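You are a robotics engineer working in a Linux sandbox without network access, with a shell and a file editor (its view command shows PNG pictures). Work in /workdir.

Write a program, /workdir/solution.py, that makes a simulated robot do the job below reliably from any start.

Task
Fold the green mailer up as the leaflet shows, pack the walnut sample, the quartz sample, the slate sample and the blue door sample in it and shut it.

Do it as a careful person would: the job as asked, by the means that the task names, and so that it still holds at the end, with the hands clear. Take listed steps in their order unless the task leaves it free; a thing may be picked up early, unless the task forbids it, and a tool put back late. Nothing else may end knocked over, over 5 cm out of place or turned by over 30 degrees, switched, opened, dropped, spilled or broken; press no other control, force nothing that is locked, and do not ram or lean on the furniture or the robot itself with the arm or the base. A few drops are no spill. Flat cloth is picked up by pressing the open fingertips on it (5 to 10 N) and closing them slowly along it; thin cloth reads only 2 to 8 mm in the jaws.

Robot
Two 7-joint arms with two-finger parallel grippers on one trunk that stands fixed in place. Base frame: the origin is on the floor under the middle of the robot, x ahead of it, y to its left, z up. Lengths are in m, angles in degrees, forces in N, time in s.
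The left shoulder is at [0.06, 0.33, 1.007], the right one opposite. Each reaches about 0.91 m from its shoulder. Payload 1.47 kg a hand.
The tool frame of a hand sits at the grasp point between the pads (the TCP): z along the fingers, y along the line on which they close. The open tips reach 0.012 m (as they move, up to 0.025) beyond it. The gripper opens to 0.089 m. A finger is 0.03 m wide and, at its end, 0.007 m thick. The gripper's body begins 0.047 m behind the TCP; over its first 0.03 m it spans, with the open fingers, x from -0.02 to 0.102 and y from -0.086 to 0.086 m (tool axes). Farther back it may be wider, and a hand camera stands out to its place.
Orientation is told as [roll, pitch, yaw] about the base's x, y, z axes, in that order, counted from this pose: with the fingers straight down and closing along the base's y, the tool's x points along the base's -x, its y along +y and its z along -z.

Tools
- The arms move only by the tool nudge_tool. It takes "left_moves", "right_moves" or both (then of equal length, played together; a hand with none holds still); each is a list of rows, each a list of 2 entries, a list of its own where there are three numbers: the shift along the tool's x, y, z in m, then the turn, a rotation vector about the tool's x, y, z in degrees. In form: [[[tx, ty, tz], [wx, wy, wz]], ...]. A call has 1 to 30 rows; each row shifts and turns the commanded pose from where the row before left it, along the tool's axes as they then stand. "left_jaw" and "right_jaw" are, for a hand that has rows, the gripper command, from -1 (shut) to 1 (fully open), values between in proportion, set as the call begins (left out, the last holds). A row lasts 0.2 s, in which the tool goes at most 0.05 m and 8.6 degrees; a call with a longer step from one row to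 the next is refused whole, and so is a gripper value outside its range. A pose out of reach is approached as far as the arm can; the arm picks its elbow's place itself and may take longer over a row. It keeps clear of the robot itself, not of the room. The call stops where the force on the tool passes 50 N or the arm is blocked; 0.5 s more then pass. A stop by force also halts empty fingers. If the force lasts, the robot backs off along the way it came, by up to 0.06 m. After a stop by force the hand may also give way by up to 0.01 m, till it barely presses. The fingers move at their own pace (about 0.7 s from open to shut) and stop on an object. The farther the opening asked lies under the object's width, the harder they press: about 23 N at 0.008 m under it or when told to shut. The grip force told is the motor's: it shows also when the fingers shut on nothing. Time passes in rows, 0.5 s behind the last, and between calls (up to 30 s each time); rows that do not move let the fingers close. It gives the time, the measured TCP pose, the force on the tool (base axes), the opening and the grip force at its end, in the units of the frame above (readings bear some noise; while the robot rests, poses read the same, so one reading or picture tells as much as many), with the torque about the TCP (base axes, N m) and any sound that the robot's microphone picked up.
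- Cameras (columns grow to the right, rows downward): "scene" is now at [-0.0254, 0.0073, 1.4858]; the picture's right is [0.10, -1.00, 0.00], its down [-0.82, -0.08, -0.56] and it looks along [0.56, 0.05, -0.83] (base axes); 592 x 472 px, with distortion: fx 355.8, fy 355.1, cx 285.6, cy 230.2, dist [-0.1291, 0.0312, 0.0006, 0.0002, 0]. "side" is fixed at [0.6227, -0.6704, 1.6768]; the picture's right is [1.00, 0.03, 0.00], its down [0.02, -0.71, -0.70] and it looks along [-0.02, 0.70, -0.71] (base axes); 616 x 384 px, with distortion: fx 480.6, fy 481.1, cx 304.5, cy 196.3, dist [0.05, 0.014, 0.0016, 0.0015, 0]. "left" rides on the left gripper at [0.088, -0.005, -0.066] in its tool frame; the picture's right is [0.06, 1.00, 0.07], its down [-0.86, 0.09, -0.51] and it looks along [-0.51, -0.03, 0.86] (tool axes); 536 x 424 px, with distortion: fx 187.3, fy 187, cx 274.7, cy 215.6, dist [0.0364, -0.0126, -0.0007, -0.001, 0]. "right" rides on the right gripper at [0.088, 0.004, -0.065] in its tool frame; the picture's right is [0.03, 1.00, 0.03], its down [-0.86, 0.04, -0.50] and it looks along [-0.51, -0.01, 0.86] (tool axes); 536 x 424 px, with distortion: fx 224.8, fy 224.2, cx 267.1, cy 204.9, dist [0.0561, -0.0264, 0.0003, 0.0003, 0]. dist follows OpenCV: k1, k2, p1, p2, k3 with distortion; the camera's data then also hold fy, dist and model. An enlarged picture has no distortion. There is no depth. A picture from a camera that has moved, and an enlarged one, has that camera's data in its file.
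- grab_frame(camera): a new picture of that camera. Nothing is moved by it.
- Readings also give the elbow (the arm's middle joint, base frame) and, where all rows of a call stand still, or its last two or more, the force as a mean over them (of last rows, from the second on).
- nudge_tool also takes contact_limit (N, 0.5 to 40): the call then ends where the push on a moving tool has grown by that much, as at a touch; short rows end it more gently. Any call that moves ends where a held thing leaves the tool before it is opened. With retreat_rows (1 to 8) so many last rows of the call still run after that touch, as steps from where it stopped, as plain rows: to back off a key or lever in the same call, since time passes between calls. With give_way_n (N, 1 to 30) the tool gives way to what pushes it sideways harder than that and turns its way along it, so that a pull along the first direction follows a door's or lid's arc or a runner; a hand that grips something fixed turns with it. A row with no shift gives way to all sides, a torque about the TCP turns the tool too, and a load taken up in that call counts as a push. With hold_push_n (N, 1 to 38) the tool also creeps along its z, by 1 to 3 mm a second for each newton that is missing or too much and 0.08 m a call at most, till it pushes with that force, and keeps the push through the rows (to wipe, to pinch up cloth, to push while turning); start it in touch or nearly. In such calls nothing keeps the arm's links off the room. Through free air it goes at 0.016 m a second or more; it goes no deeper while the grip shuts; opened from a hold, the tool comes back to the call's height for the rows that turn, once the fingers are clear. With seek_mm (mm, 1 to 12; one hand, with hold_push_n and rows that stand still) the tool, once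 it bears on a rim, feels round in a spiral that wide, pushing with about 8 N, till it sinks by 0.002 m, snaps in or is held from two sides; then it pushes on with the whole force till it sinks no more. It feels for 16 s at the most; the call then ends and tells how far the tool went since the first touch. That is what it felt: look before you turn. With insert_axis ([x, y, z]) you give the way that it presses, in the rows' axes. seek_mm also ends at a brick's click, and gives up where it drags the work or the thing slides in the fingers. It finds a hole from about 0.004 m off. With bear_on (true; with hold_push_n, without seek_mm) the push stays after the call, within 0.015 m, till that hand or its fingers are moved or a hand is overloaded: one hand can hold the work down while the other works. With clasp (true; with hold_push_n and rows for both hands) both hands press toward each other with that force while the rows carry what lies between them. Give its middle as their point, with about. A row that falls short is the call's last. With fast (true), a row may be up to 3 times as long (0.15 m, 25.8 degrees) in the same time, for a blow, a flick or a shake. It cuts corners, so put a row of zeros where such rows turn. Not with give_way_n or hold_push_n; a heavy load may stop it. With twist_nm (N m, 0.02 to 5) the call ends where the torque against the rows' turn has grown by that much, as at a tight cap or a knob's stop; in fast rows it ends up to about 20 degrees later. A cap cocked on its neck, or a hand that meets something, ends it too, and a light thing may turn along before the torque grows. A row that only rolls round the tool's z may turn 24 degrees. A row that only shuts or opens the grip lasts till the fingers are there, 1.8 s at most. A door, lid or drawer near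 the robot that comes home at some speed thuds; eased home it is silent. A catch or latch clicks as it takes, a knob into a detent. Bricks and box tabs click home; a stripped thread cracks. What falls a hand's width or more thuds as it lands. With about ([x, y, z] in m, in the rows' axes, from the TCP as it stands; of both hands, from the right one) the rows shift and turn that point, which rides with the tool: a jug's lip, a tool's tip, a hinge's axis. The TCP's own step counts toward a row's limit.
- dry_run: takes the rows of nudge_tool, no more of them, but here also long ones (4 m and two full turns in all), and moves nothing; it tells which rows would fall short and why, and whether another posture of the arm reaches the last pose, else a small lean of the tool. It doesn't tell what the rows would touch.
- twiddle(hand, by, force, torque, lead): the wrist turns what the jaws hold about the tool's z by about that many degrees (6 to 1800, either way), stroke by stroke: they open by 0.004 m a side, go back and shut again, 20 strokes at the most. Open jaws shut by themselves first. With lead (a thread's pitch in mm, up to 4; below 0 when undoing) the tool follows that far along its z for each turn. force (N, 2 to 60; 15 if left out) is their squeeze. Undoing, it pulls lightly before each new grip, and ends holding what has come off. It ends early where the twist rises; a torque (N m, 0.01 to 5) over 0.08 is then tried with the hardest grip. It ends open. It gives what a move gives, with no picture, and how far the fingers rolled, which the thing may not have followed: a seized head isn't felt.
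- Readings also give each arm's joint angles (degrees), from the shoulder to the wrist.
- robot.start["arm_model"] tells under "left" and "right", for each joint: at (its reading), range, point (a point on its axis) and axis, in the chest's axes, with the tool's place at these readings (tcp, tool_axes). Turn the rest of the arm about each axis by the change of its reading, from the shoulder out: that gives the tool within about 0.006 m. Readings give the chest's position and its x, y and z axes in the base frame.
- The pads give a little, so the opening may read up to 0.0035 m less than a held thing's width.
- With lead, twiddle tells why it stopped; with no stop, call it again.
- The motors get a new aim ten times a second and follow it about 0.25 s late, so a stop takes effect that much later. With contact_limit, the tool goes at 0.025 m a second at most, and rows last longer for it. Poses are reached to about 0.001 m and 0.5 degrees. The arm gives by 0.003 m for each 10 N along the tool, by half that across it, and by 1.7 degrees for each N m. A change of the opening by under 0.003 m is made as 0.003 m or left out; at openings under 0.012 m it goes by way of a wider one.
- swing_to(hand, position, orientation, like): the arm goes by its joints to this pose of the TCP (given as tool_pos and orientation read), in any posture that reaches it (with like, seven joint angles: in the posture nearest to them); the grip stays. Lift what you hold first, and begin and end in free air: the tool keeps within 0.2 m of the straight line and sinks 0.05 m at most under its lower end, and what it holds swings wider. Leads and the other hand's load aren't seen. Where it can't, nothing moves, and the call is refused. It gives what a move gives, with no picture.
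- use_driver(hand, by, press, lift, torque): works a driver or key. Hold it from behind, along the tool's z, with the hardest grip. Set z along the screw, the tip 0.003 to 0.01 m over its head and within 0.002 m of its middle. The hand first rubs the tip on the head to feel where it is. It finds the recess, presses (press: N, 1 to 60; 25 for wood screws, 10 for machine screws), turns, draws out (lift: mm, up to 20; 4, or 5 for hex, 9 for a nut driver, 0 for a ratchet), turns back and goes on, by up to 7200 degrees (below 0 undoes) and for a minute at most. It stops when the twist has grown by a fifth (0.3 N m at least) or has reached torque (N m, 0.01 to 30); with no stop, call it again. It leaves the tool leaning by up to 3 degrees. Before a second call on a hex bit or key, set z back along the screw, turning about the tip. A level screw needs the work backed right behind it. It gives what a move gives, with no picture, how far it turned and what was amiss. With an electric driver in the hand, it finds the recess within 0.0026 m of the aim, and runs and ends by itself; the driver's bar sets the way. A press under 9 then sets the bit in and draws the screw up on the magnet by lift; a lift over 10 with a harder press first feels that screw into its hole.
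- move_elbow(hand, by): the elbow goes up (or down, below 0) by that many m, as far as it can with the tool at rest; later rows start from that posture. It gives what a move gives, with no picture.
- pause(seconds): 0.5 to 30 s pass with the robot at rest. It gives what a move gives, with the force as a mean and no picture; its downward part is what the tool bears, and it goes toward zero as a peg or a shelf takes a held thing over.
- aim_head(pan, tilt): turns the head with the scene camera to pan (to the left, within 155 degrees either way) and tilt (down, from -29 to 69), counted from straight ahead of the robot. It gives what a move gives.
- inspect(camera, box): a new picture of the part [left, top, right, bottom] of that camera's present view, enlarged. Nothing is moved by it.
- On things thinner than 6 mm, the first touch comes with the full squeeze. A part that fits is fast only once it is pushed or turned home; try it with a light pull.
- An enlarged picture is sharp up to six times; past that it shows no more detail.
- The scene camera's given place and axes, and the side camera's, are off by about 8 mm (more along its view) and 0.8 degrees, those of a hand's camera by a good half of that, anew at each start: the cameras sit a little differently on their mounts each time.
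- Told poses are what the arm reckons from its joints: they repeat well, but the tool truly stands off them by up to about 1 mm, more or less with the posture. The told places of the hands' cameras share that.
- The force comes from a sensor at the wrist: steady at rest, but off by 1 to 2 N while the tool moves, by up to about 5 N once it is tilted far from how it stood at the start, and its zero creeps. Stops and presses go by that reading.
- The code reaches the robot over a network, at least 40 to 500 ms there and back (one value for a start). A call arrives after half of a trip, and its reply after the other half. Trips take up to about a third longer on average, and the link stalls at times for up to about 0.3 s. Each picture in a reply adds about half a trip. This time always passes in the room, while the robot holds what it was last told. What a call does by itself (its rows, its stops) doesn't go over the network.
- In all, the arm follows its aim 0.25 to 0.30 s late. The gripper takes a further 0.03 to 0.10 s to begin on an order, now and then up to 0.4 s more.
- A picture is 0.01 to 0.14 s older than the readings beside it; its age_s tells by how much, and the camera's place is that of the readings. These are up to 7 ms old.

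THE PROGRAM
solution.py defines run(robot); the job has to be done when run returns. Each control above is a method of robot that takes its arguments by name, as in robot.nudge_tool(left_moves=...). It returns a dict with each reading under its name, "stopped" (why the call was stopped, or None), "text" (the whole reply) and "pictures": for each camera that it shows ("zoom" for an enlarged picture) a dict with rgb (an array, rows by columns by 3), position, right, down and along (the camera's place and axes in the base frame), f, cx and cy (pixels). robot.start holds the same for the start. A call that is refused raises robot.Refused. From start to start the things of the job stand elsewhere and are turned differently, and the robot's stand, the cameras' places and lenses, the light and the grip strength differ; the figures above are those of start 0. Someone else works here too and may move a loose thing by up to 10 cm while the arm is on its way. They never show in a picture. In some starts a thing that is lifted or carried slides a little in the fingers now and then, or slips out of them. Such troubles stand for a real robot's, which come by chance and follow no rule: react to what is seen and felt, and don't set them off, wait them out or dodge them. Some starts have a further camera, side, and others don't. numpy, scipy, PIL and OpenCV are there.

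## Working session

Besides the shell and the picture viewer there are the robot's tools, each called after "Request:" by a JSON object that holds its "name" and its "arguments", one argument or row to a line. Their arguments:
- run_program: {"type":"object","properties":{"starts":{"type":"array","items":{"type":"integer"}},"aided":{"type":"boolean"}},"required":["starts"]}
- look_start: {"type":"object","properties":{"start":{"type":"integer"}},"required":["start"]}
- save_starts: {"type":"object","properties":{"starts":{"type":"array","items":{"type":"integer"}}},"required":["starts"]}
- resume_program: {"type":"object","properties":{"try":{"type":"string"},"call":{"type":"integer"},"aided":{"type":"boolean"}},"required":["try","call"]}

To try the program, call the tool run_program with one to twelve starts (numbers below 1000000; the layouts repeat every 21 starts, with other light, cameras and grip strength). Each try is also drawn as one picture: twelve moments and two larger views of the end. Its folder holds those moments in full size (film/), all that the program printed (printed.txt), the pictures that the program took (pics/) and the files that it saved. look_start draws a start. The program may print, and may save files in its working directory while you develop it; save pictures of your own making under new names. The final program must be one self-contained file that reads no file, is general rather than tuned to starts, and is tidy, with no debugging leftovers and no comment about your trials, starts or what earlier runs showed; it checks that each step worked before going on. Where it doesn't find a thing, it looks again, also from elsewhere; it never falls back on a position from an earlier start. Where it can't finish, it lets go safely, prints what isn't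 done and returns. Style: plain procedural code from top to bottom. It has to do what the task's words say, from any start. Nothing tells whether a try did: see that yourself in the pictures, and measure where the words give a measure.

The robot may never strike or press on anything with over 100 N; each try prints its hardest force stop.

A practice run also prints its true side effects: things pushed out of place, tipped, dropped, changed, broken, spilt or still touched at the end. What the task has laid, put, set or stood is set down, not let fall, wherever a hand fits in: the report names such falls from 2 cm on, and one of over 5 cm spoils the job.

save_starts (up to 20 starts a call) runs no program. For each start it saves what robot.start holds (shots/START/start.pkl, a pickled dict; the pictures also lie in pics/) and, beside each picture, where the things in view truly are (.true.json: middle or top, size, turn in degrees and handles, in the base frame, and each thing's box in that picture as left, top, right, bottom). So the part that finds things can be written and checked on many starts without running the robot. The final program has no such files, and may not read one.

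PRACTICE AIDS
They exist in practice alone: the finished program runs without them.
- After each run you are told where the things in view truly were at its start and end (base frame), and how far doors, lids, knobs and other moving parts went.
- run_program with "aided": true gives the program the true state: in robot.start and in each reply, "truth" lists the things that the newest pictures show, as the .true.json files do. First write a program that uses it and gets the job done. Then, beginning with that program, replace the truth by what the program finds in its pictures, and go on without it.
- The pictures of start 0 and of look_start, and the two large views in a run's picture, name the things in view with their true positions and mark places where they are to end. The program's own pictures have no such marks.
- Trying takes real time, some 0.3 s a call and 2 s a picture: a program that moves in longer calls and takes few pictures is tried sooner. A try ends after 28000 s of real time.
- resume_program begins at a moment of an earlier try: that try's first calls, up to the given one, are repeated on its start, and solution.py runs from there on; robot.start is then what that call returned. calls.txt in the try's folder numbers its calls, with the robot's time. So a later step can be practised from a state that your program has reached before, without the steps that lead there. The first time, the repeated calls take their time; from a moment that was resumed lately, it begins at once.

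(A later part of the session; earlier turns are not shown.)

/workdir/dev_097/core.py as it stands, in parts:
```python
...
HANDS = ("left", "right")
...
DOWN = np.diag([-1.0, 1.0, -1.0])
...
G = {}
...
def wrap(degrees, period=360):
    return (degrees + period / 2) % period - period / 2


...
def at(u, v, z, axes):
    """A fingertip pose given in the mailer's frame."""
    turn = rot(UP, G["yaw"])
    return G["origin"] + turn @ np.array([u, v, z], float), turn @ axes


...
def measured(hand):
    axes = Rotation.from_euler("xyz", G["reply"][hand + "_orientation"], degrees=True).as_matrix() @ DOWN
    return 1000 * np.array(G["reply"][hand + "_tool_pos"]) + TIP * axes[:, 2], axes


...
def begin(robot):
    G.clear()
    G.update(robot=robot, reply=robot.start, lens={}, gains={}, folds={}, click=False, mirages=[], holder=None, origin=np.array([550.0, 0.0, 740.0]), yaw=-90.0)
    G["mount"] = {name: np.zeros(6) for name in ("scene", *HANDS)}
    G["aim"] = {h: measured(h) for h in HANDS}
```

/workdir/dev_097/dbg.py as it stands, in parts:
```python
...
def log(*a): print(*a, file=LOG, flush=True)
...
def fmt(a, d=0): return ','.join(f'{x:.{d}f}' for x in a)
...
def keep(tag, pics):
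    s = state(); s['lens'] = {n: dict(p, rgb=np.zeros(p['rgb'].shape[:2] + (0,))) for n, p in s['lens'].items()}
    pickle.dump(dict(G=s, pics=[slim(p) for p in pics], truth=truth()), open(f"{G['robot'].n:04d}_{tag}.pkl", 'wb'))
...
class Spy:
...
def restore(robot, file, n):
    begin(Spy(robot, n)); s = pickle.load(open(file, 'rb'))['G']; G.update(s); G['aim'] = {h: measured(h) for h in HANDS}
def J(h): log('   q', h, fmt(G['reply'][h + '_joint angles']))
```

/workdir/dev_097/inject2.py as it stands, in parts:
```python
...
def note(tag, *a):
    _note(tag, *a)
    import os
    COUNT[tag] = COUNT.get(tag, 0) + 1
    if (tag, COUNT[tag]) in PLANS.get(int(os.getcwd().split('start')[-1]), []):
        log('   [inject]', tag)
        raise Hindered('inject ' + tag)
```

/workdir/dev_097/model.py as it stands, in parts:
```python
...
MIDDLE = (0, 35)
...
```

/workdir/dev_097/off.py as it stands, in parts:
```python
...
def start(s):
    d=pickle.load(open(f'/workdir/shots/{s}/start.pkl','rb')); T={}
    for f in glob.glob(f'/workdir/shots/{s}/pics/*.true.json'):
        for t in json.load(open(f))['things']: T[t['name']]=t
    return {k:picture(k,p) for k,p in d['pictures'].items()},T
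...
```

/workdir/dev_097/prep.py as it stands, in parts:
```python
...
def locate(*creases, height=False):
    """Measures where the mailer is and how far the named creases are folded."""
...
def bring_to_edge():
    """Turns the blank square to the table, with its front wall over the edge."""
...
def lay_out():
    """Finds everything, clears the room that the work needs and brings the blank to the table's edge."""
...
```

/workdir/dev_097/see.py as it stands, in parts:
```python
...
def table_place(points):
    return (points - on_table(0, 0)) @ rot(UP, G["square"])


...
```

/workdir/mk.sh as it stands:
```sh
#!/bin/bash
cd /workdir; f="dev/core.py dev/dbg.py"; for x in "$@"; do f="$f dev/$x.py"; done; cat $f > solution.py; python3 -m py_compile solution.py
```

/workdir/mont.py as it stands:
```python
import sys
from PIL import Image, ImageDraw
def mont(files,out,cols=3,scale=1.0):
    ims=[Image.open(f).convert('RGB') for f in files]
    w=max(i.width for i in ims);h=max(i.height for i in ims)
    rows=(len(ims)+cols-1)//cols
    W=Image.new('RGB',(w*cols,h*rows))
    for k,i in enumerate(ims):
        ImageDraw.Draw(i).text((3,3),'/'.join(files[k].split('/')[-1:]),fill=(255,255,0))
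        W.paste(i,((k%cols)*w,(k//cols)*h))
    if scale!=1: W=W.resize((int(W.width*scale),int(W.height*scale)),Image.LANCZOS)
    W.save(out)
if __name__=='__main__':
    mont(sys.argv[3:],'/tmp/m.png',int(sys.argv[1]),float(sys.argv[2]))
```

View /workdir/runs/097_start615/film.png

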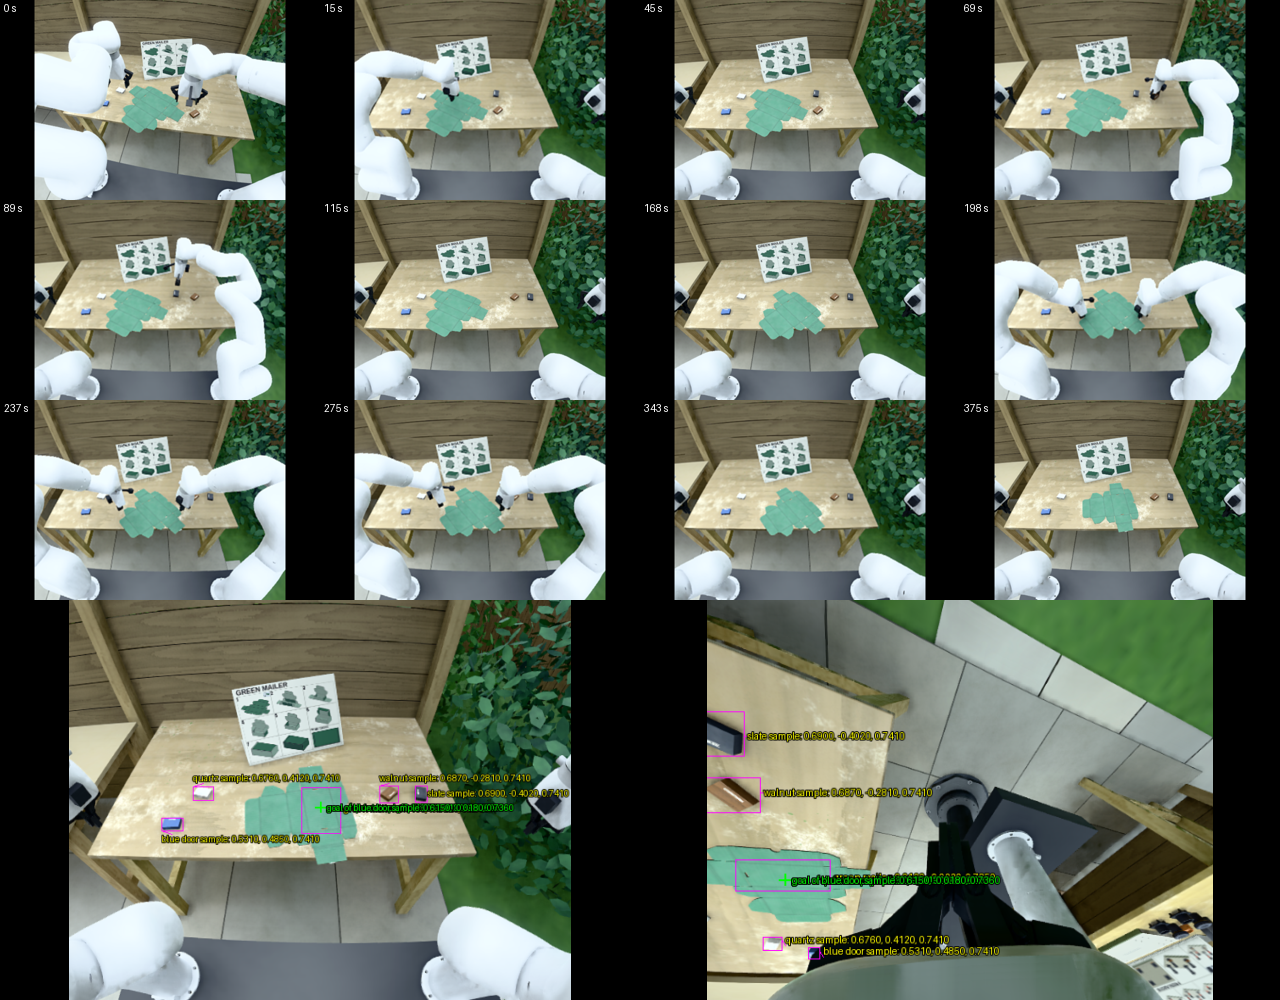

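```bash
cd /workdir && sed -n 715,1045p solution.py
```

```text
def survey():
    """Finds the table's edge and ends, and the leaflet."""
    for pan in (0, 15, -15):
        pic = turn_head(pan)
        find_edge([pic], 240, 560, np.arange(-24, 24.1, 0.5), 420)
        find_ends(pic)
        if find_leaflet(pic) > 0.12:
            return
    raise Unfinished("the table and the leaflet can't be made out")


# ---------------------------------------------------------------- handling the samples

def upright(hand, point):
    """The most upright tool that reaches a point."""
    x, y, _ = point - shoulder(hand)
    choices = [tool(np.degrees(np.arctan2(y, x)), pitch) for pitch in (0, -15, -30, -45)]
    return next((axes for axes in choices if reachable(hand, (point, axes))), choices[-1])


def shortening(gap):
    """How far open fingertips stay behind shut ones."""
    return 54.3 - np.sqrt(55 ** 2 - (gap / 2 - 9) ** 2)


def grip_pose(place, axes, width):
    return place + (6 + 15 * abs(axes[2, 0])) * UP + shortening(width) * axes[:, 2], axes


def obstacles(samples):
    """Points on the leaflet, on the standing parts of the mailer and on the given samples."""
    left, up = (a.ravel() for a in np.meshgrid(np.linspace(-230, 230, 24), np.linspace(0, 360, 19)))
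    foot, yaw = G["leaflet"]
    mailer = mailer_points()
    return np.vstack([leaflet_points(foot - rot(UP, yaw) @ [25, 0, 0], yaw, left, up), mailer[mailer[:, 2] > G["origin"][2] + 6]]
                     + [grid(place + 16 * UP, turn, (30, 20), 10).reshape(-1, 3) for place, turn in samples])


def clashes(pose, width, points):
    """How many of the points the open hand would meet on its way down to a pose."""
    x, y, z = ((np.vstack([points, points - 25 * UP]) - pose[0]) @ pose[1]).T
    parts = (-19, 19, width / 2 + 26, -20, 60), (-24, 24, 94, 55, 110), (-70, 46, 62, 85, 330), (0, 122, 24, 75, 175)
    return sum(((x > a) & (x < b) & (abs(y) < half) & (-z > near) & (-z < far)).sum() for a, b, half, near, far in parts)


def hovering(hand, pose):
    """A pose within reach from which the hand's camera sees the place of a grip."""
    point, axes = pose
    point = point - 80 * axes[:, 2] + 40 * UP
    return point + unit((shoulder(hand) - point) * [1, 1, 0]) * 1.2 * max(0, stretch(hand, (point, axes)) - ARM + 10), axes


def grips(sample, hands, widths, pitches, points):
    """The ways to take a sample, best first: cost, hand, heading, pitch and the width between the pads."""
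    (place, yaw), found = sample, []
    for hand in hands:
        for width in widths:
            for turn in (0, 180, 20, -20, 200, 160) if len(pitches) > 1 else (0, 180):
                for pitch in pitches:
                    heading = yaw + turn + 90 * (width == SAMPLE[0])
                    pose = grip_pose(place, tool(heading, pitch), width)
                    if reachable(hand, pose):
                        cost = abs(pitch) + 0.1 * abs(wrist_turn(hand, pose)[1] + 30) + 0.15 * SIDE[hand] * place[1]
                        found.append((cost + 100 * (turn % 180 > 0) + 200 * clashes(pose, width, points), hand, heading, pitch, width))
    return sorted(found)


def pick(sample, hand, heading, pitch, width):
    """Looks at a sample from close by and closes the hand on it. Gives its place and the hand's heading, or None."""
    place, before = sample
    hover = hovering(hand, grip_pose(place, tool(heading, pitch), width))
    try:
        reach(hand, hover)
    except Hindered:
        return None
    move({hand: hover}, jaws={hand: 89}, wait=1)
    pic = zoom(hand, place[None], 90)
    score, place, yaw = best_block(pic, place, 45)
    heading += wrap(yaw - before, 180)
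    point, axes = grip_pose(place, tool(heading, pitch), width)
    if score < CLEAR:
        G["mirages"].append(sample[0])
    if score < CLEAR or abs(wrist_turn(hand, (point, axes))[1]) > 165:
        return None
    if not move({hand: (point + 22 * UP, axes)}, step=20, jaws={hand: width + 26}, wait=2):
        if not move({hand: (point, axes)}, step=5, contact_limit=5):
            move({hand: (point, axes)}, jaws={hand: width - 15})
            if abs(opening(hand) - width + 1) < 4:
                return place, heading
    move({hand: G["aim"][hand]}, jaws={hand: width + 26})
    move({hand: [shifted(hand, [0, 0, 25]), hover]}, step=20)
    return None


def lower(hand, pose):
    """Lowers the held sample from over a pose until it stands. Gives how far above the pose that is."""
    move({hand: (pose[0] - 5 * UP, pose[1])}, step=2.5, contact_limit=3)
    return measured(hand)[0][2] - pose[0][2]


def release(hand, gap):
    move({hand: G["aim"][hand]}, jaws={hand: gap})
    move({hand: shifted(hand, [0, 0, 20])}, step=7)


def route(hand, start, heading, end, pitch, width, points):
    """Poses that carry a sample low over the table from one place to another, clear of these points and of the edge."""
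    def pose(place):
        turn = wrist_turn(hand, (place, DOWN))[0] - wrist_turn(hand, (start, DOWN))[0]
        return grip_pose(place + CARRY * UP, tool(heading - SIDE[hand] * turn, pitch), width)

    def cost(via):
        way = np.vstack([np.linspace(start, via, 8), np.linspace(via, end, 8)])
        length = np.linalg.norm(via - start) + np.linalg.norm(via - end)
        hits = sum(clashes(pose(place), width + 20, points) for place in way) + 20 * (not reachable(hand, pose(via)))
        return length + 100 * hits + 20 * max(0, 110 - table_place(via)[0])

    via = min(grid((start + end) / 2, 0, (200, 200), 50).reshape(-1, 3), key=cost)
    return [pose(place) for place in (start, via, end)]


def lay_down(hand, heading, place, pitch, width, way):
    """Carries the held sample along a way and puts it on the table."""
    down = grip_pose(place, tool(heading, pitch), width)
    if not move({hand: way + [(down[0] + CARRY * UP, down[1]), (down[0] + 8 * UP, down[1])]}, step=30, wait=1):
        lower(hand, down)
    release(hand, width + 22)
    move({hand: shifted(hand, 10 * UP - 80 * G["aim"][hand][1][:, 2])})


def in_the_way(points):
    """How far samples at these points would reach into the room that sliding, turning and folding the blank take."""
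    start, spot = at(*MIDDLE, 0, DOWN)[0], turning_spot()
    depth = 310 - np.linalg.norm(points - spot, axis=1)
    for share in np.linspace(0.1, 1, 10):
        u, v, _ = ((points - G["origin"] - share * (spot - start)) @ rot(UP, G["yaw"])).T
        for half, front, back in ((222, -53, 53), (140, -109, 200), (81, 0, 261)):
            depth = np.maximum(depth, 35 + 30 * share - np.hypot(np.maximum(abs(u) - half, 0), v - np.clip(v, front, back)))
    ahead, aside, _ = (points - folding_spot()).T
    return np.max([depth, np.minimum(450 - abs(aside), 80 - abs(ahead + 10)), np.minimum(190 - abs(aside), 330 - ahead)], axis=0)


def parking(sample, grip, others):
    """The nearest place and heading at which a gripped sample is out of the way and can later be taken for packing."""
    (place, yaw), (_, hand, heading, pitch, width) = sample, grip
    spots = on_table(np.arange(110, 480, 15.0), np.arange(G["ends"][0] + 70, G["ends"][1] - 70, 15)[:, None]).reshape(-1, 3)
    points = obstacles(others)
    crowding = np.maximum(0, 85 - np.linalg.norm(spots[:, None] - points, axis=2).min(1))
    cost = np.linalg.norm(spots - place, axis=1) + 0.5 * np.linalg.norm(spots - folding_spot(), axis=1)
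    cost += 20 * (np.maximum(0, in_the_way(spots) + 20) + crowding) + 2000 * (abs(spots[:, 1]) > 1.05 * spots[:, 0])
    for spot in spots[cost.argsort()]:
        for turn in (0, 40, -40):
            pose = grip_pose(spot, tool(heading + turn, pitch), width)
            if reachable(hand, pose) and not clashes(pose, width, points) and packable((spot + [25, 0, 0], yaw + turn), points):
                return spot, heading + turn
    raise Unfinished("there is no room to put a sample aside")


def packable(sample, points):
    hand = "left" if sample[0][1] > folding_spot()[1] else "right"
    return all(any(grip[0] < 150 for grip in grips(sample, [hand], SAMPLE[:1], [pitch], points)) for pitch in (0, 18))


def draw_near(sample, points):
    """Presses a fingertip on a sample that is too far off to be gripped and draws it closer. False if nothing was felt."""
    place, yaw = sample
    hand = "left" if place[1] > 0 else "right"
    away = unit((place - shoulder(hand)) * [1, 1, 0])
    axes = tool(np.degrees(np.arctan2(away[1], away[0])), -55)
    tips = grid(place + SAMPLE[2] * UP + 15 * axes[:, 0], yaw, (28, 18), 2).reshape(-1, 3)
    within_reach = [tip for tip in tips if stretch(hand, (tip, axes)) < STRAIGHT_ARM]
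    if not within_reach:
        if doubted(place):
            raise Unfinished("a sample is out of reach")
        G["mirages"].append(place)
        return False
    tip = min(within_reach, key=lambda tip: np.linalg.norm(tip - tips.mean(0)) + 10 * clashes((tip, axes), 0, points))
    reach(hand, (tip - 70 * away + 90 * UP, axes))
    blocked = move({hand: (tip - 3 * away + 30 * UP, axes)}, step=15, jaws={hand: 0}, wait=2)
    felt = not blocked and move({hand: [(tip + 5 * UP, axes), (tip - 8 * UP, axes)]}, step=3, contact_limit=3)
    if felt:
        move({hand: [shifted(hand, -2 * UP), shifted(hand, -2 * UP - 70 * away)]}, step=6, wait=1)
    else:
        G["mirages"].append(place)
    move({hand: [shifted(hand, 20 * UP), shifted(hand, 120 * UP - 80 * away)]}, step=20)
    rest(hand)
    return felt


def put_aside(sample, others, attempt):
    choices = grips(sample, HANDS, SAMPLE[:2], (0, -15, -30, -45), obstacles(others))
    if not choices:
        return draw_near(sample, obstacles(others))
    choices = [grip for grip in choices if grip[0] < choices[0][0] + 60]
    _, hand, heading, pitch, width = grip = choices[attempt % len(choices)]
    spot, last = parking(sample, grip, others)
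    taken = pick(sample, hand, heading, pitch, width)
    if taken:
        lay_down(hand, last, spot, pitch, width, route(hand, *taken, spot, pitch, width, obstacles(others))[:-1])
    rest(hand)
    return bool(taken)


def clear_table():
    """Puts aside each sample that lies in the way of the blank, or so far off that the arm would later brush the lid."""
    misses = 0
    for _ in range(16):
        samples = G["samples"] = find_samples(4)
        places = np.array([place for place, _ in samples]).reshape(-1, 3)
        far = np.min([np.linalg.norm(places - shoulder(hand), axis=1) for hand in HANDS], axis=0) > 790
        misplaced = np.flatnonzero(far | (in_the_way(places) > 0))
        if not len(misplaced):
            return
        first = max(misplaced, key=lambda i: abs(places[i, 1]))
        misses = 0 if put_aside(samples.pop(first), samples, misses // 2) else misses + 1
    raise Unfinished("a sample stays in the way of the blank")


# ---------------------------------------------------------------- bringing the blank to the table's edge

def work_line():
    return np.clip(0.3 * np.mean(G["ends"]), -50, 50)


def turning_spot():
    return on_table(145, work_line() - 110 * sin(G["square"]))


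def folding_spot():
    return np.array([np.clip(G["edge"] + 150, 520, 575), work_line(), G["origin"][2]])


def corner_pose(hand, corner, middle, yaw, z=0.0, heading=90):
    """A fingertip on the table in a corner of a blank that lies so. Far out, it leans toward the shoulder."""
    turn = rot(UP, yaw)
    point = middle + turn @ [corner[0] - MIDDLE[0], corner[1] - MIDDLE[1], z]
    away = (point - shoulder(hand)) * [1, 1, 0]
    lean = np.interp(np.linalg.norm(away), [660, 780], [0, 22]) * (unit(away) @ turn[:, 0])
    return point + 5 * abs(sin(lean)) * UP, turn @ rot([0, 1, 0], -lean) @ tool(heading)


def cage_room(cage, middle, yaw, points, overhang):
    """The least room that the fingertips in a cage have: to the table's edge, the arms' reach, each other and the points."""
    poses = [corner_pose(hand, corner, middle, yaw) for hand, corner in zip(HANDS, cage)]
    return min(min(table_place(pose[0])[0] + overhang, ARM - stretch(hand, pose), np.linalg.norm(points - pose[0], axis=1).min() - 30,
                   (poses[0][0] - poses[1][0])[1] - 170) for hand, pose in zip(HANDS, poses))


def next_stroke(goal, points):
    """The cage to use now and the pose to bring the blank to with it, on the best way to a goal. None if no cage fits."""
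    here = at(*MIDDLE, 0, DOWN)[0], G["yaw"]
    places = grid(turning_spot(), G["square"], (50, 25), 25)[:, ::2].reshape(-1, 3)
    poses = [here, goal] + [(place, G["yaw"] + turn) for turn in range(0, 360, 10) for place in places]
    room = np.array([[cage_room(cage, *pose, points, 60 if i < 2 else -15) for i, pose in enumerate(poses)] for cage in CAGES])
    if room[:, 0].max() < 0:
        return None
    tight = np.exp(-np.maximum(room, -100) / 10) + 20 * (room < 0)
    tight += [max(0, 250 - np.linalg.norm(points - place, axis=1).min()) / 20 + np.linalg.norm(place - goal[0]) / 1000 for place, _ in poses]
    to_go = np.where(np.arange(len(poses)) == 1, 0, np.inf)
    for _ in range(6):
        to_go = np.minimum(to_go, (tight + 1 + (tight + to_go).min(1, keepdims=True)).min(0))
    to_go[0] = np.inf
    if not in_middle():
        to_go[:2] = to_go[2 + len(places):] = np.inf
    cage, pose = np.unravel_index((tight[:, :1] + tight + to_go).argmin(), tight.shape)
    return CAGES[cage], *poses[pose]


def slide(cage, middle, yaw):
    """Sets the two fingertips in a cage and slides the blank to a pose."""
    start, turn, paths = at(*MIDDLE, 0, DOWN)[0], wrap(yaw - G["yaw"]), {}
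    beyond = middle + 5 * unit(middle - start)
    for hand, corner in zip(HANDS, cage):
        halfway = corner_pose(hand, corner, (start + middle) / 2, G["yaw"] + turn / 2)
        heading = 90 if abs(wrist_turn(hand, halfway)[1]) < 90 else -90
        low = -2.5 if table_place(at(*corner, 0, DOWN)[0])[0] > -5 else 1
        keys = [(0, 75), (0, 8)] + [(share, low) for share in np.linspace(0, 1, 3 + int(abs(turn) / 4))] + [(1, 10), (1, 75)]
        paths[hand] = [corner_pose(hand, corner, start + share * (beyond - start), G["yaw"] + share * turn, z, heading) for share, z in keys]
        reach(hand, paths[hand][0])
    for part, step, care in ((slice(1, 2), 18, {}), (slice(2, 3), 4, {}), (slice(3, -2), 15, {"contact_limit": 18})):
        if move({h: paths[h][part] for h in HANDS}, step=step, jaws=SHUT, wait=1, **care):
            break
    move({h: [shifted(h, [0, 0, 10]), shifted(h, [0, 0, 75])] for h in HANDS})
    G["origin"], G["yaw"] = middle - rot(UP, yaw) @ [*MIDDLE, 0], wrap(yaw)


def drag():
    """Presses one fingertip on the blank and draws it part of the way to the turning spot."""
    start = at(*MIDDLE, CARD, DOWN)[0]
    way = (turning_spot() - start) * [1, 1, 0]
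    way *= min(1, 90 / np.linalg.norm(way))
    point = min((at(0, v, CARD, DOWN)[0] - 0.2 * way for v in (0, 160)), key=lambda p: np.linalg.norm(p - turning_spot()))
    hand = "left" if point[1] > 0 else "right"
    axes = upright(hand, point)
    point += lowest(axes) * UP
    reach(hand, (point + 75 * UP, axes))
    if not move({hand: [(point + z * UP, axes) for z in (50, 30, 15, 6, 0, -4, -4)]}, jaws={hand: 0}):
        move({hand: (point + way - 4 * UP, axes)}, step=20)
    move({hand: [shifted(hand, [0, 0, 10]), shifted(hand, [0, 0, 75])]})
    G["origin"] = G["origin"] + 0.7 * way


def in_middle():
    return np.linalg.norm(at(*MIDDLE, 0, DOWN)[0] - turning_spot()) < 85


def bring_to_edge():
    """Turns the blank square to the table, with its front wall over the edge."""
    for _ in range(12):
        goal = on_table(56 + MIDDLE[1], table_place(turning_spot())[1]), G["square"] - 90
        short, aside, _ = table_place(goal[0]) - table_place(at(*MIDDLE, 0, DOWN)[0])
        if abs(wrap(goal[1] - G["yaw"])) < 3.5 and abs(short) < 6 and abs(aside) < 20:
            return
        stroke = next_stroke(goal, obstacles(G["samples"]))
        if stroke:
            slide(*stroke)
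        else:
            drag()
        rest(*HANDS)
        locate()
    raise Unfinished("the blank doesn't come to the table's edge")


def lay_out():
    """Finds everything, clears the room that the work needs and brings the blank to the table's edge."""
    rest(*HANDS)
    feel_table()
    calibrate(["left" if G["origin"][1] > 0 else "right"])
    survey()
```

```bash
cd /workdir && grep -n "def slide" -A22 dev/prep.py; grep -n "def bring_to_edge" -A40 dev/prep.py; python3 mont.py 4 0.55 runs/097_start615/pics/{089,100,102,115,127,139,151,163,175,187,199,211}_zoom.png; ls runs/097_start615/film
```

```text
456:def slide(cage, middle, yaw):
457-    """Sets the two fingertips in a cage and slides the blank to a pose."""
458-    start, turn, paths = at(*MIDDLE, 0, DOWN)[0], wrap(yaw - G["yaw"]), {}
459-    beyond = middle + 5 * unit(middle - start)
460-    for hand, corner in zip(HANDS, cage):
461-        halfway = corner_pose(hand, corner, (start + middle) / 2, G["yaw"] + turn / 2)
462-        heading = 90 if abs(wrist_turn(hand, halfway)[1]) < 90 else -90
463-        low = -2.5 if table_place(at(*corner, 0, DOWN)[0])[0] > -5 else 1
464-        keys = [(0, 75), (0, 8)] + [(share, low) for share in np.linspace(0, 1, 3 + int(abs(turn) / 4))] + [(1, 10), (1, 75)]
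465-        paths[hand] = [corner_pose(hand, corner, start + share * (beyond - start), G["yaw"] + share * turn, z, heading) for share, z in keys]
466-        reach(hand, paths[hand][0])
467-    for part, step, care in ((slice(1, 2), 18, {}), (slice(2, 3), 4, {}), (slice(3, -2), 15, {"contact_limit": 18})):
468-        if move({h: paths[h][part] for h in HANDS}, step=step, jaws=SHUT, wait=1, **care):
469-            break
470-        note("cage", *HANDS)
471-    move({h: [shifted(h, [0, 0, 10]), shifted(h, [0, 0, 75])] for h in HANDS})
472-    G["origin"], G["yaw"] = middle - rot(UP, yaw) @ [*MIDDLE, 0], wrap(yaw)
473-
474-
475-def drag():
476-    """Presses one fingertip on the blank and draws it part of the way to the turning spot."""
477-    start = at(*MIDDLE, CARD, DOWN)[0]
478-    way = (turning_spot() - start) * [1, 1, 0]
495:def bring_to_edge():
496-    """Turns the blank square to the table, with its front wall over the edge."""
497-    for _ in range(12):
498-        goal = on_table(56 + MIDDLE[1], table_place(turning_spot())[1]), G["square"] - 90
499-        short, aside, _ = table_place(goal[0]) - table_place(at(*MIDDLE, 0, DOWN)[0])
500-        if abs(wrap(goal[1] - G["yaw"])) < 3.5 and abs(short) < 6 and abs(aside) < 20:
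501-            return
502-        stroke = next_stroke(goal, obstacles(G["samples"]))
503-        if stroke:
504-            slide(*stroke)
505-        else:
506-            drag()
507-        rest(*HANDS)
508-        locate()
509-    raise Unfinished("the blank doesn't come to the table's edge")
510-
511-
512-def lay_out():
513-    """Finds everything, clears the room that the work needs and brings the blank to the table's edge."""
514-    rest(*HANDS)
515-    feel_table()
516-    calibrate(["left" if G["origin"][1] > 0 else "right"])
517-    survey()
518-    clear_table()
519-    locate()
520-    bring_to_edge()
521-    find_edge(calibrate(HANDS)[:-1], G["edge"] - 30, G["edge"] + 30, G["square"] + np.arange(-3, 3.1, 0.5), 420)
522-    log("edge", G["edge"], G["square"])
00_0s.png
01_15s.png
02_45s.png
03_69s.png
04_89s.png
05_115s.png
06_168s.png
07_198s.png
08_237s.png
09_275s.png
10_343s.png
11_375s.png
```

View /tmp/m.png

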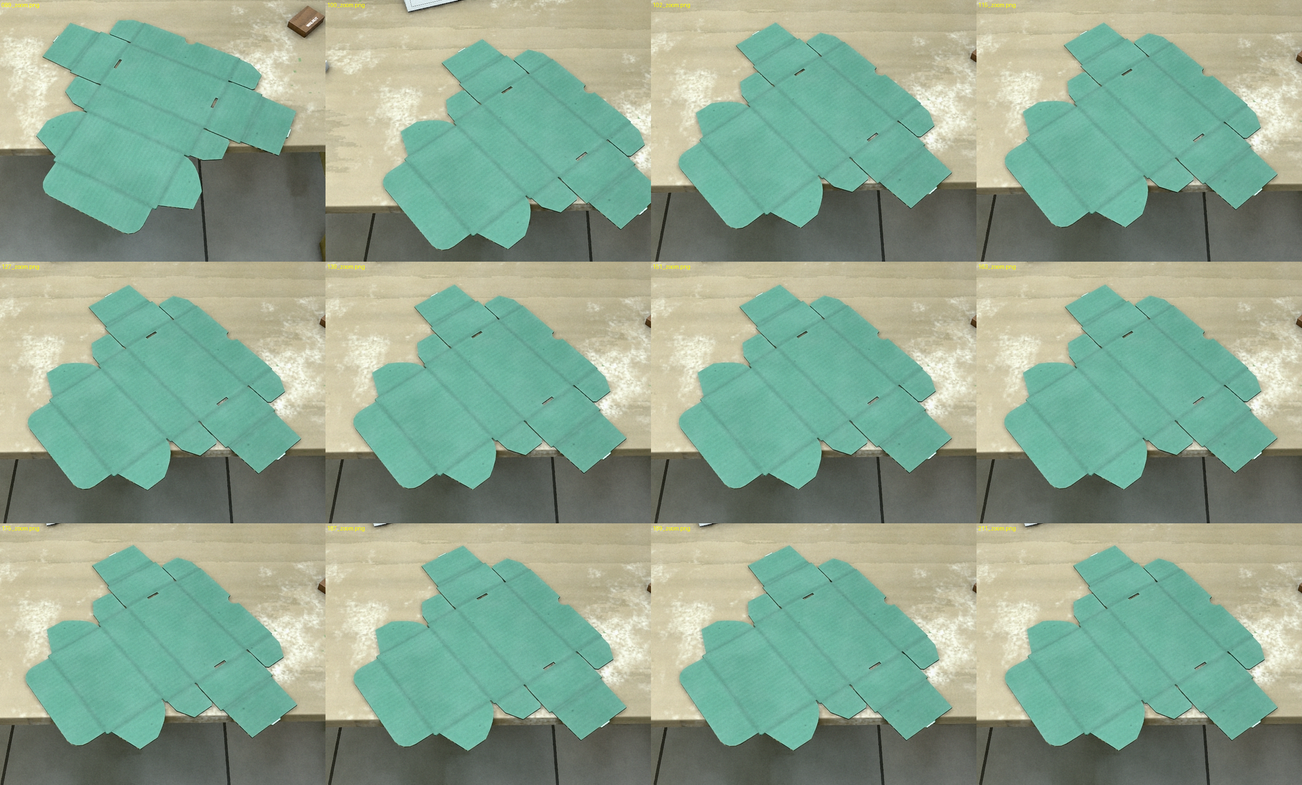

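```bash
cd /workdir && cat > dev/z9.py <<'EOF'

_slide = slide
def slide(cage, middle, yaw):
    keep("state", [])
    log("slide", G["robot"].n, cage, "from", fmt(table_place(at(*MIDDLE, 0, DOWN)[0])), round(G["yaw"]), "to", fmt(table_place(middle)), round(wrap(yaw)), "corners", [fmt(table_place(at(*c, 0, DOWN)[0])) for c in cage])
    _slide(cage, middle, yaw)
_move = move
def move(paths, **k):
    r = _move(paths, **k)
    if r and len(paths) == 2: note("stop", *HANDS); J("left"); J("right")
    return r
def run(robot):
    try:
        begin(Spy(robot))
        lay_out()
        log("DONE", G["reply"]["time_s"])
    except Exception:
        log(traceback.format_exc())
EOF
./mk.sh model see prep fold main z9
```

```text
(no output)
```

Request:
{"name": "run_program", "arguments": {
  "starts": [615],
  "aided": true
}}

```text
start 615: the program ran to its end; ended at 251 s after 106 calls; force stops 0; side effects: none; picture: runs/098_start615/film.png
truly, at the start (base frame, m): green mailer middle [0.619, 0.135, 0.735], turned 63.0 degrees; walnut sample middle [0.56, -0.146, 0.741], turned -46.0 degrees; green mailer inside top [0.616, 0.136, 0.736], turned 63.0 degrees; quartz sample middle [0.676, 0.412, 0.741], turned -103.0 degrees; slate sample middle [0.717, -0.145, 0.741], turned 170.0 degrees; blue door sample middle [0.531, 0.485, 0.741], turned 95.0 degrees; green mailer left inner wall middle [0.532, -0.036, 0.735], turned to -0.0 degrees (shut 90.0, open 0.0); green mailer left wall top middle [0.547, -0.008, 0.735], turned to -0.0 degrees (shut 90.0, open 0.0); green mailer left back ear middle [0.495, 0.066, 0.735], turned to 0.0 degrees (shut 90.0, open 0.0); green mailer left outer wall middle [0.561, 0.021, 0.735], turned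 to -0.0 degrees (shut 90.0, open 0.0); green mailer left lid wing middle [0.428, 0.111, 0.735], turned to 0.0 degrees (shut 90.0, open 0.0); green mailer left front ear middle [0.636, -0.006, 0.735], turned to -0.0 degrees (shut 90.0, open 0.0); green mailer tuck flap middle [0.41, 0.241, 0.735], turned to -0.0 degrees (shut 90.0, open 0.0); green mailer lid middle [0.477, 0.207, 0.735], turned to -0.0 degrees (shut 90.0, open 0.0); green mailer right lid wing middle [0.526, 0.303, 0.735], turned to 0.0 degrees (shut 90.0, open 0.0); green mailer back wall middle [0.547, 0.171, 0.735], turned to -0.0 degrees (shut 90.0, open 0.0)
truly, at the end (base frame, m): green mailer middle [0.472, 0.025, 0.735], turned -88.0 degrees; walnut sample middle [0.685, -0.282, 0.741], turned -45.0 degrees; green mailer inside top [0.476, 0.025, 0.736], turned -88.0 degrees; quartz sample middle [0.676, 0.412, 0.741], turned -103.0 degrees; slate sample middle [0.675, -0.403, 0.741], turned 168.0 degrees; blue door sample middle [0.531, 0.485, 0.741], turned 95.0 degrees; green mailer left inner wall middle [0.466, 0.216, 0.735], turned to 0.0 degrees (shut 90.0, open 0.0)
truly, parts that move: green mailer left inner wall turns from 90 (shut) to 0 (open) degrees: -0 at the start, -0 to -0 on the way, 0 at the end; green mailer left wall top turns from 90 (shut) to 0 (open) degrees: -0 at the start, -0 to -0 on the way, 0 at the end; green mailer left back ear turns from 90 (shut) to 0 (open) degrees: 0 at the start, 0 to 0 on the way, 0 at the end; green mailer left outer wall turns from 90 (shut) to 0 (open) degrees: -0 at the start, -0 to -0 on the way, -0 at the end; green mailer left lid wing turns from 90 (shut) to 0 (open) degrees: 0 at the start, 0 to 0 on the way, 0 at the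 end; green mailer left front ear turns from 90 (shut) to 0 (open) degrees: -0 at the start, -0 to -0 on the way, 0 at the end; green mailer tuck flap turns from 90 (shut) to 0 (open) degrees: -0 at the start, -0 to -0 on the way, 0 at the end; green mailer lid turns from 90 (shut) to 0 (open) degrees: -0 at the start, -0 to -0 on the way, 0 at the end
```

```bash
cd /workdir && grep -v " sample " runs/098_start615/log.txt | cut -c1-230 | head -90
```

```text
#6 locate 0.90 614,142,737 62.2 |-4.0,-7.6,-3.3,0.8
#20 calibrate 0.91 |-1.2,1.2,0.3,0.2 0.9,-1.1,6.3,0.2,0.4,-0.7 -3.8,-1.1,0.5,0.1,-0.6,0.3 0.0,0.0,0.0,0.0,0.0,0.0
#21 table edge 420 1.5 ends -552,748 leaf 0.22 490,56 20
#26 park 559,-145,733 -21 right 45 0 60 687,-280,733 45.0
#44 park 715,-145,733 -18 right 78 0 60 676,-400,733 78.0
#62 locate 0.90 621,135,733 62.7 |-1.2,1.1,0.3,0.3
#62 stroke 1 515,4,733 62.7 62,102 2.3
slide 62 ((150, 72), (-150, -72)) from 174,146,0 63 to 95,2,0 63 corners ['214,296,0', '196,-37,0']
#65 cage l 149.8,71.6,8.2 e -0.2,-0.4,0.2 F 0.1,0.0,-0.2 r -149.9,-72.4,7.8 e 0.1,-0.4,-0.2 F 0.0,0.0,0.1 |-0.8,1.0,0.3,0.3
#66 cage l 150.0,71.4,0.2 e -0.0,-0.6,2.7 F -0.6,1.5,3.1 r -149.6,-72.6,0.7 e 0.4,-0.6,3.2 F -1.2,0.8,4.1 |-0.8,1.0,0.3,0.3
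#67 cage l -19.3,72.2,-0.1 e 0.5,0.4,2.4 F 3.7,0.6,5.6 r -318.4,-71.9,0.5 e 1.5,0.4,3.0 F 3.9,1.6,6.8 |-166.5,0.5,0.3,1.3
#71 locate 0.87 543,-15,733 64.0 |-1.5,-0.2,0.3,0.0
#71 stroke 1 589,56,733 374.0 112,32 1.2
slide 71 ((150, 72), (-150, -72)) from 91,-2,0 64 to 170,52,0 14 corners ['128,148,0', '117,-184,0']
#74 cage l 150.4,71.6,7.8 e 0.4,-0.4,-0.2 F -0.3,0.1,-0.4 r -150.1,-71.8,8.5 e -0.1,0.2,0.5 F 0.6,0.2,0.3 |-1.2,0.2,0.3,0.2
#75 cage l 150.5,71.2,-0.1 e 0.5,-0.8,2.4 F 0.5,1.0,3.3 r -149.6,-71.8,0.3 e 0.4,0.2,2.8 F -2.0,2.3,6.5 |-1.0,0.3,0.3,0.2
#76 cage l 213.0,-103.3,0.2 e 0.1,0.5,2.2 F -0.3,4.0,5.5 r -90.7,32.9,0.3 e -0.4,-0.7,2.8 F -4.4,-2.9,9.3 |59.3,-32.9,0.3,-48.3
#80 locate 0.99 598,26,733 14.8 |-0.8,-0.4,0.3,0.2
#80 stroke 7 510,29,733 -88.5 26,44 0.0
slide 80 ((-94, 221), (150, -72)) from 170,55,0 15 to 91,27,0 -88 corners ['36,214,0', '341,-15,0']
#83 cage l -94.0,221.3,7.6 e -0.0,0.3,-0.4 F -0.5,0.1,-0.3 r 150.7,-72.3,10.0 e 0.7,-0.3,0.2 F 0.2,0.6,0.3 |-0.8,-0.3,0.3,0.2
#84 cage l -93.7,221.1,0.0 e 0.3,0.1,2.5 F -2.0,1.0,5.2 r 150.7,-72.0,2.2 e 0.7,-0.0,2.9 F -0.8,0.0,2.7 |-0.0,-0.7,0.3,-0.1
#86 cage l 114.5,73.4,0.0 e 0.5,-0.2,2.5 F -0.7,3.1,5.4 r -227.5,-96.9,-3.1 e -0.2,-0.6,-0.6 F 0.2,0.3,-0.1 |-118.7,31.0,0.3,-102.9
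#90 locate 0.89 473,26,733 -88.5 |0.9,-0.8,0.3,0.5
#106 calibrate 0.89 |0.6,-1.5,0.3,0.5 1.5,-2.3,7.3,0.1,0.3,-0.7 -3.6,-2.8,-0.1,-0.1,-0.6,0.3 -6.2,-1.4,-1.8,-0.6,-0.0,0.0
edge 422.00716050590523 1.0
DONE 249.3
```

```bash
cd /workdir && cat > solution.py <<'EOF'
def run(robot):
    print(robot.start["text"][:1500])
    print(robot.start["stopped"])
    robot.grab_frame(camera="left"); robot.grab_frame(camera="right"); robot.inspect(camera="scene", box=[170,130,420,330])
EOF
```

```text
(no output)
```

Request:
{"name": "resume_program", "arguments": {
  "try": "097_start615",
  "call": 98,
  "aided": true
}}

```text
start 615: the program ran to its end; ended at 201 s after 3 calls; force stops 0; side effects: none; picture: runs/099_start615/film.png
truly, at the start (base frame, m): green mailer middle [0.619, 0.135, 0.735], turned 63.0 degrees; walnut sample middle [0.56, -0.146, 0.741], turned -46.0 degrees; green mailer inside top [0.616, 0.136, 0.736], turned 63.0 degrees; quartz sample middle [0.676, 0.412, 0.741], turned -103.0 degrees; slate sample middle [0.717, -0.145, 0.741], turned 170.0 degrees; blue door sample middle [0.531, 0.485, 0.741], turned 95.0 degrees; green mailer left inner wall middle [0.532, -0.036, 0.735], turned to -0.0 degrees (shut 90.0, open 0.0); green mailer left wall top middle [0.547, -0.008, 0.735], turned to -0.0 degrees (shut 90.0, open 0.0); green mailer left back ear middle [0.495, 0.066, 0.735], turned to 0.0 degrees (shut 90.0, open 0.0); green mailer left outer wall middle [0.561, 0.021, 0.735], turned to -0.0 degrees (shut 90.0, open 0.0); green mailer left lid wing middle [0.428, 0.111, 0.735], turned to 0.0 degrees (shut 90.0, open 0.0); green mailer left front ear middle [0.636, -0.006, 0.735], turned to -0.0 degrees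 (shut 90.0, open 0.0); green mailer tuck flap middle [0.41, 0.241, 0.735], turned to -0.0 degrees (shut 90.0, open 0.0); green mailer lid middle [0.477, 0.207, 0.735], turned to -0.0 degrees (shut 90.0, open 0.0); green mailer right lid wing middle [0.526, 0.303, 0.735], turned to 0.0 degrees (shut 90.0, open 0.0); green mailer back wall middle [0.547, 0.171, 0.735], turned to -0.0 degrees (shut 90.0, open 0.0)
truly, at the end (base frame, m): green mailer middle [0.576, -0.005, 0.735], turned 41.0 degrees; walnut sample middle [0.687, -0.281, 0.741], turned -45.0 degrees; green mailer inside top [0.573, -0.002, 0.736], turned 41.0 degrees; quartz sample middle [0.676, 0.412, 0.741], turned -103.0 degrees; slate sample middle [0.69, -0.402, 0.741], turned 168.0 degrees; blue door sample middle [0.531, 0.485, 0.741], turned 95.0 degrees; green mailer left front ear middle [0.539, -0.142, 0.735], turned to -0.0 degrees (shut 90.0, open 0.0); green mailer right lid wing middle [0.553, 0.186, 0.735], turned to 0.0 degrees (shut 90.0, open 0.0); green mailer left wall top middle [0.455, -0.11, 0.735], turned to 0.0 degrees (shut 90.0, open 0.0); green mailer left outer wall middle [0.479, -0.089, 0.735], turned to 0.0 degrees (shut 90.0, open 0.0); green mailer left inner wall middle [0.431, -0.131, 0.735], turned to 0.0 degrees (shut 90.0, open 0.0); green mailer tuck flap middle [0.422, 0.172, 0.735], turned to 0.0 degrees (shut 90.0, open 0.0); green mailer lid middle [0.471, 0.115, 0.735], turned to 0.0 degrees (shut 90.0, open 0.0); green mailer right back ear middle [0.613, 0.131, 0.735], turned to 0.3 degrees (shut 90.0, open 0.0); green mailer front wall middle [0.628, -0.066, 0.735], turned to 0.0 degrees (shut 90.0, open 0.0); green mailer left back ear middle [0.435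, -0.023, 0.735], turned to 0.0 degrees (shut 90.0, open 0.0)
truly, parts that move: green mailer left inner wall turns from 90 (shut) to 0 (open) degrees: -0 at the start, -0 to -0 on the way, 0 at the end; green mailer left wall top turns from 90 (shut) to 0 (open) degrees: -0 at the start, -0 to -0 on the way, 0 at the end; green mailer left back ear turns from 90 (shut) to 0 (open) degrees: 0 at the start, 0 to 0 on the way, 0 at the end; green mailer left outer wall turns from 90 (shut) to 0 (open) degrees: -0 at the start, -0 to -0 on the way, 0 at the end; green mailer left lid wing turns from 90 (shut) to 0 (open) degrees: 0 at the start, 0 to 0 on the way, 0 at the end; green mailer left front ear turns from 90 (shut) to 0 (open) degrees: -0 at the start, -0 to -0 on the way, -0 at the end; green mailer tuck flap turns from 90 (shut) to 0 (open) degrees: -0 at the start, -0 to -0 on the way, 0 at the end; green mailer lid turns from 90 (shut) to 0 (open) degrees: -0 at the start, -0 to -0 on the way, 0 at the end
time_s: 200.1
left_tool_pos: [0.5125, 0.2255, 0.7574]
left_orientation: [0.1, 0.0, 128.4]
left_ft_force: [-1.2, 0.7, 3.7]
left_moment: [-0.01, -0.05, 0.01]
left_width: 0.0
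left_grasp_force: 18.9
left_joint angles: [9.5, 20.4, 3.4, 129.8, -2.3, 29.8, -37.0]
left_elbow: [0.209, 0.302, 1.2631]
right_tool_pos: [0.5086, -0.1559, 0.7583]
right_orientation: [-0.3, 0.1, 128.8]
right_ft_force: [-0.2, 0.0, 0.0]
right_moment: [0.0, -0.02, 0.0]
right_width: 0.0
right_grasp_force: 18.1
right_joint angles: [30.1, 22.8, -8.6, 126.3, 6.5, 31.0, 67.6]
right_elbow: [0.2039, -0.256, 1.257]
left joints allow a turn about the tool's z of: [180.0, -260.0]
right joints allow a turn about the tool's z of: [140.0, -290.0]
chest position: [-0.0001, -0.0, 1.0072]
chest axes: [[1.0, 0.0, 0.0001], [0.0, 1.0, 0.0], [-0.0001, 0.0, 1.0]]
head pan, tilt: [0.0, 50.0]
stopped in row 3 (left hand): the force on the tool changed by as much as was asked; the commanded pose now lies on the row's line, as far along as the tool got
stopped in row 3 (left hand): the force on the tool changed by as much as was asked; the commanded pose now lies on the row's line, as far along as the tool got
```

```bash
cd /workdir && ls runs/099_start615/pics | tail -12; python3 mont.py 2 1.2 $(ls runs/099_start615/pics/*.png | tail -3)
```

```text
124_left.json
124_left.png
125_right.json
125_right.png
126_zoom.json
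126_zoom.png
```

View /tmp/m.png

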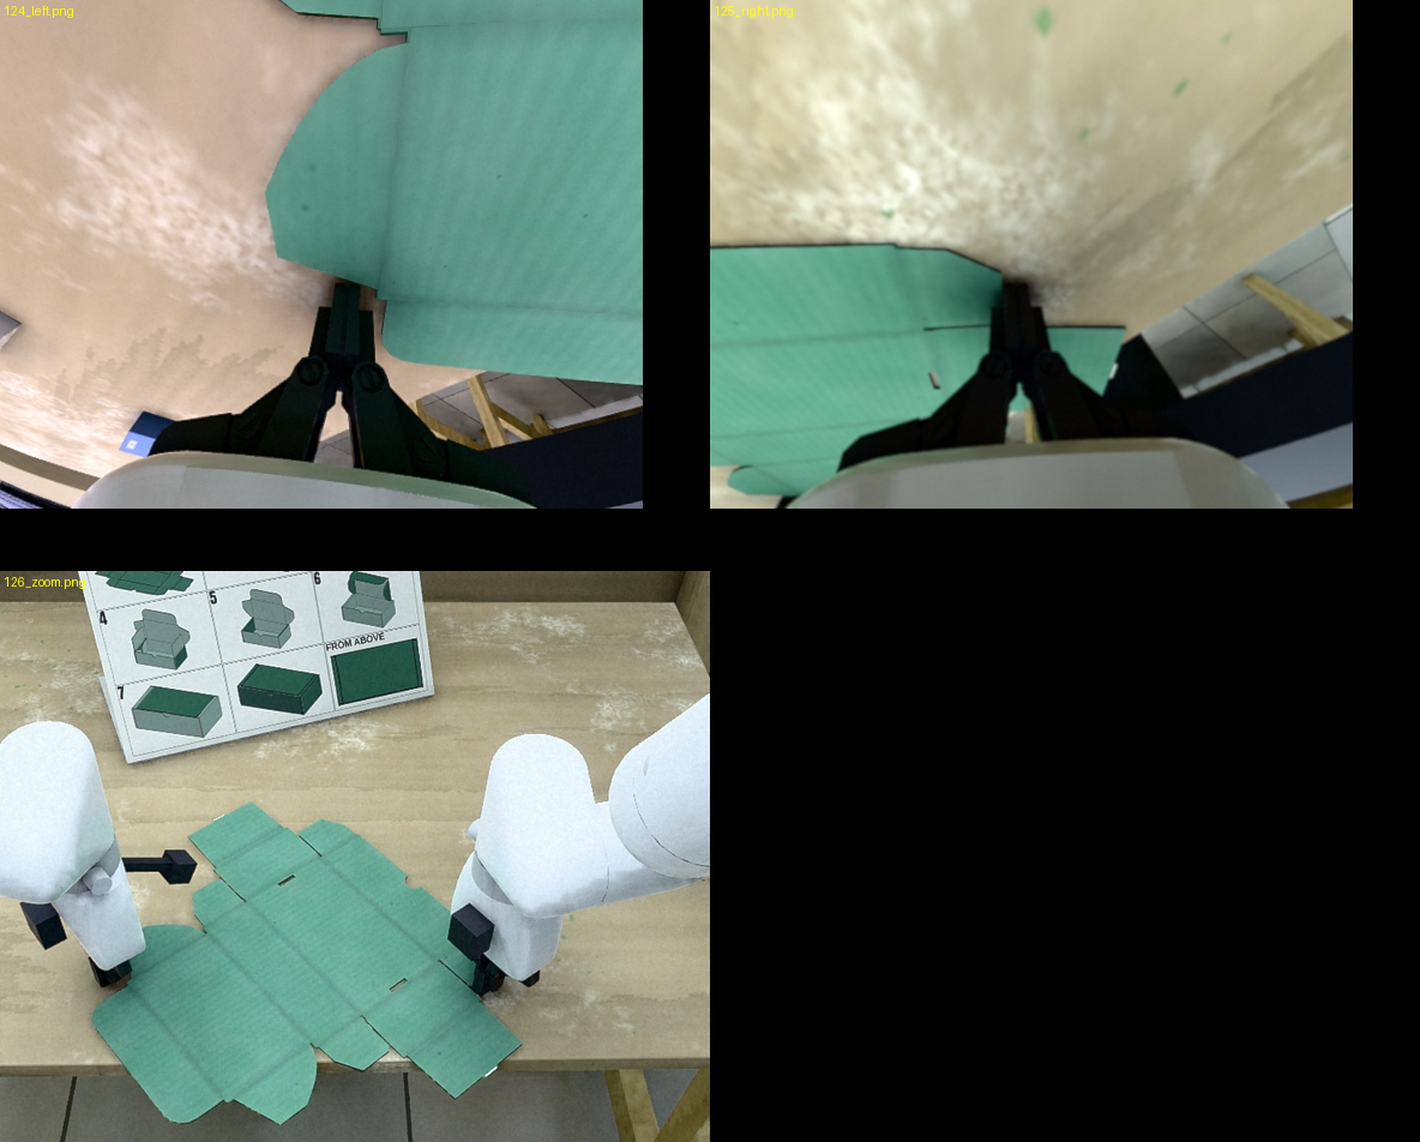

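```bash
cd /workdir && ls runs/098_start615/*state* && cat > dev/z10.py <<'EOF'

_slide = slide
def slide(cage, middle, yaw):
    keep("state", [])
    log("slide", G["robot"].n, cage, "from", fmt(table_place(at(*MIDDLE, 0, DOWN)[0])), round(G["yaw"]), "to", fmt(table_place(middle)), round(wrap(yaw)), "corners", [fmt(table_place(at(*c, 0, DOWN)[0])) for c in cage])
    _slide(cage, middle, yaw)
_move = move
SPLIT = True
def move(paths, **k):
    if SPLIT and k.get("contact_limit") == 18:
        for i in range(len(paths["left"])):
            r = _move({h: p[i] for h, p in paths.items()}, **dict(k, wait=0))
            note("piece", *HANDS); log("      ", fmt(measured("left")[0], 1), fmt(measured("right")[0], 1), G["reply"]["left_moment"])
        return r
    r = _move(paths, **k)
    if r and len(paths) == 2: note("stop", *HANDS); J("left"); J("right")
    return r
def run(robot):
    try:
        restore(robot, '/workdir/runs/098_start615/0071_state.pkl', 93)
        G["origin"] = np.array([575., -5, G["origin"][2]]); G["yaw"] = 42
        locate()
        bring_to_edge()
        log("DONE", G["reply"]["time_s"])
    except Exception:
        log(traceback.format_exc())
EOF
./mk.sh model see prep fold main z10
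```

```text
runs/098_start615/0062_state.pkl
runs/098_start615/0071_state.pkl
runs/098_start615/0080_state.pkl
```

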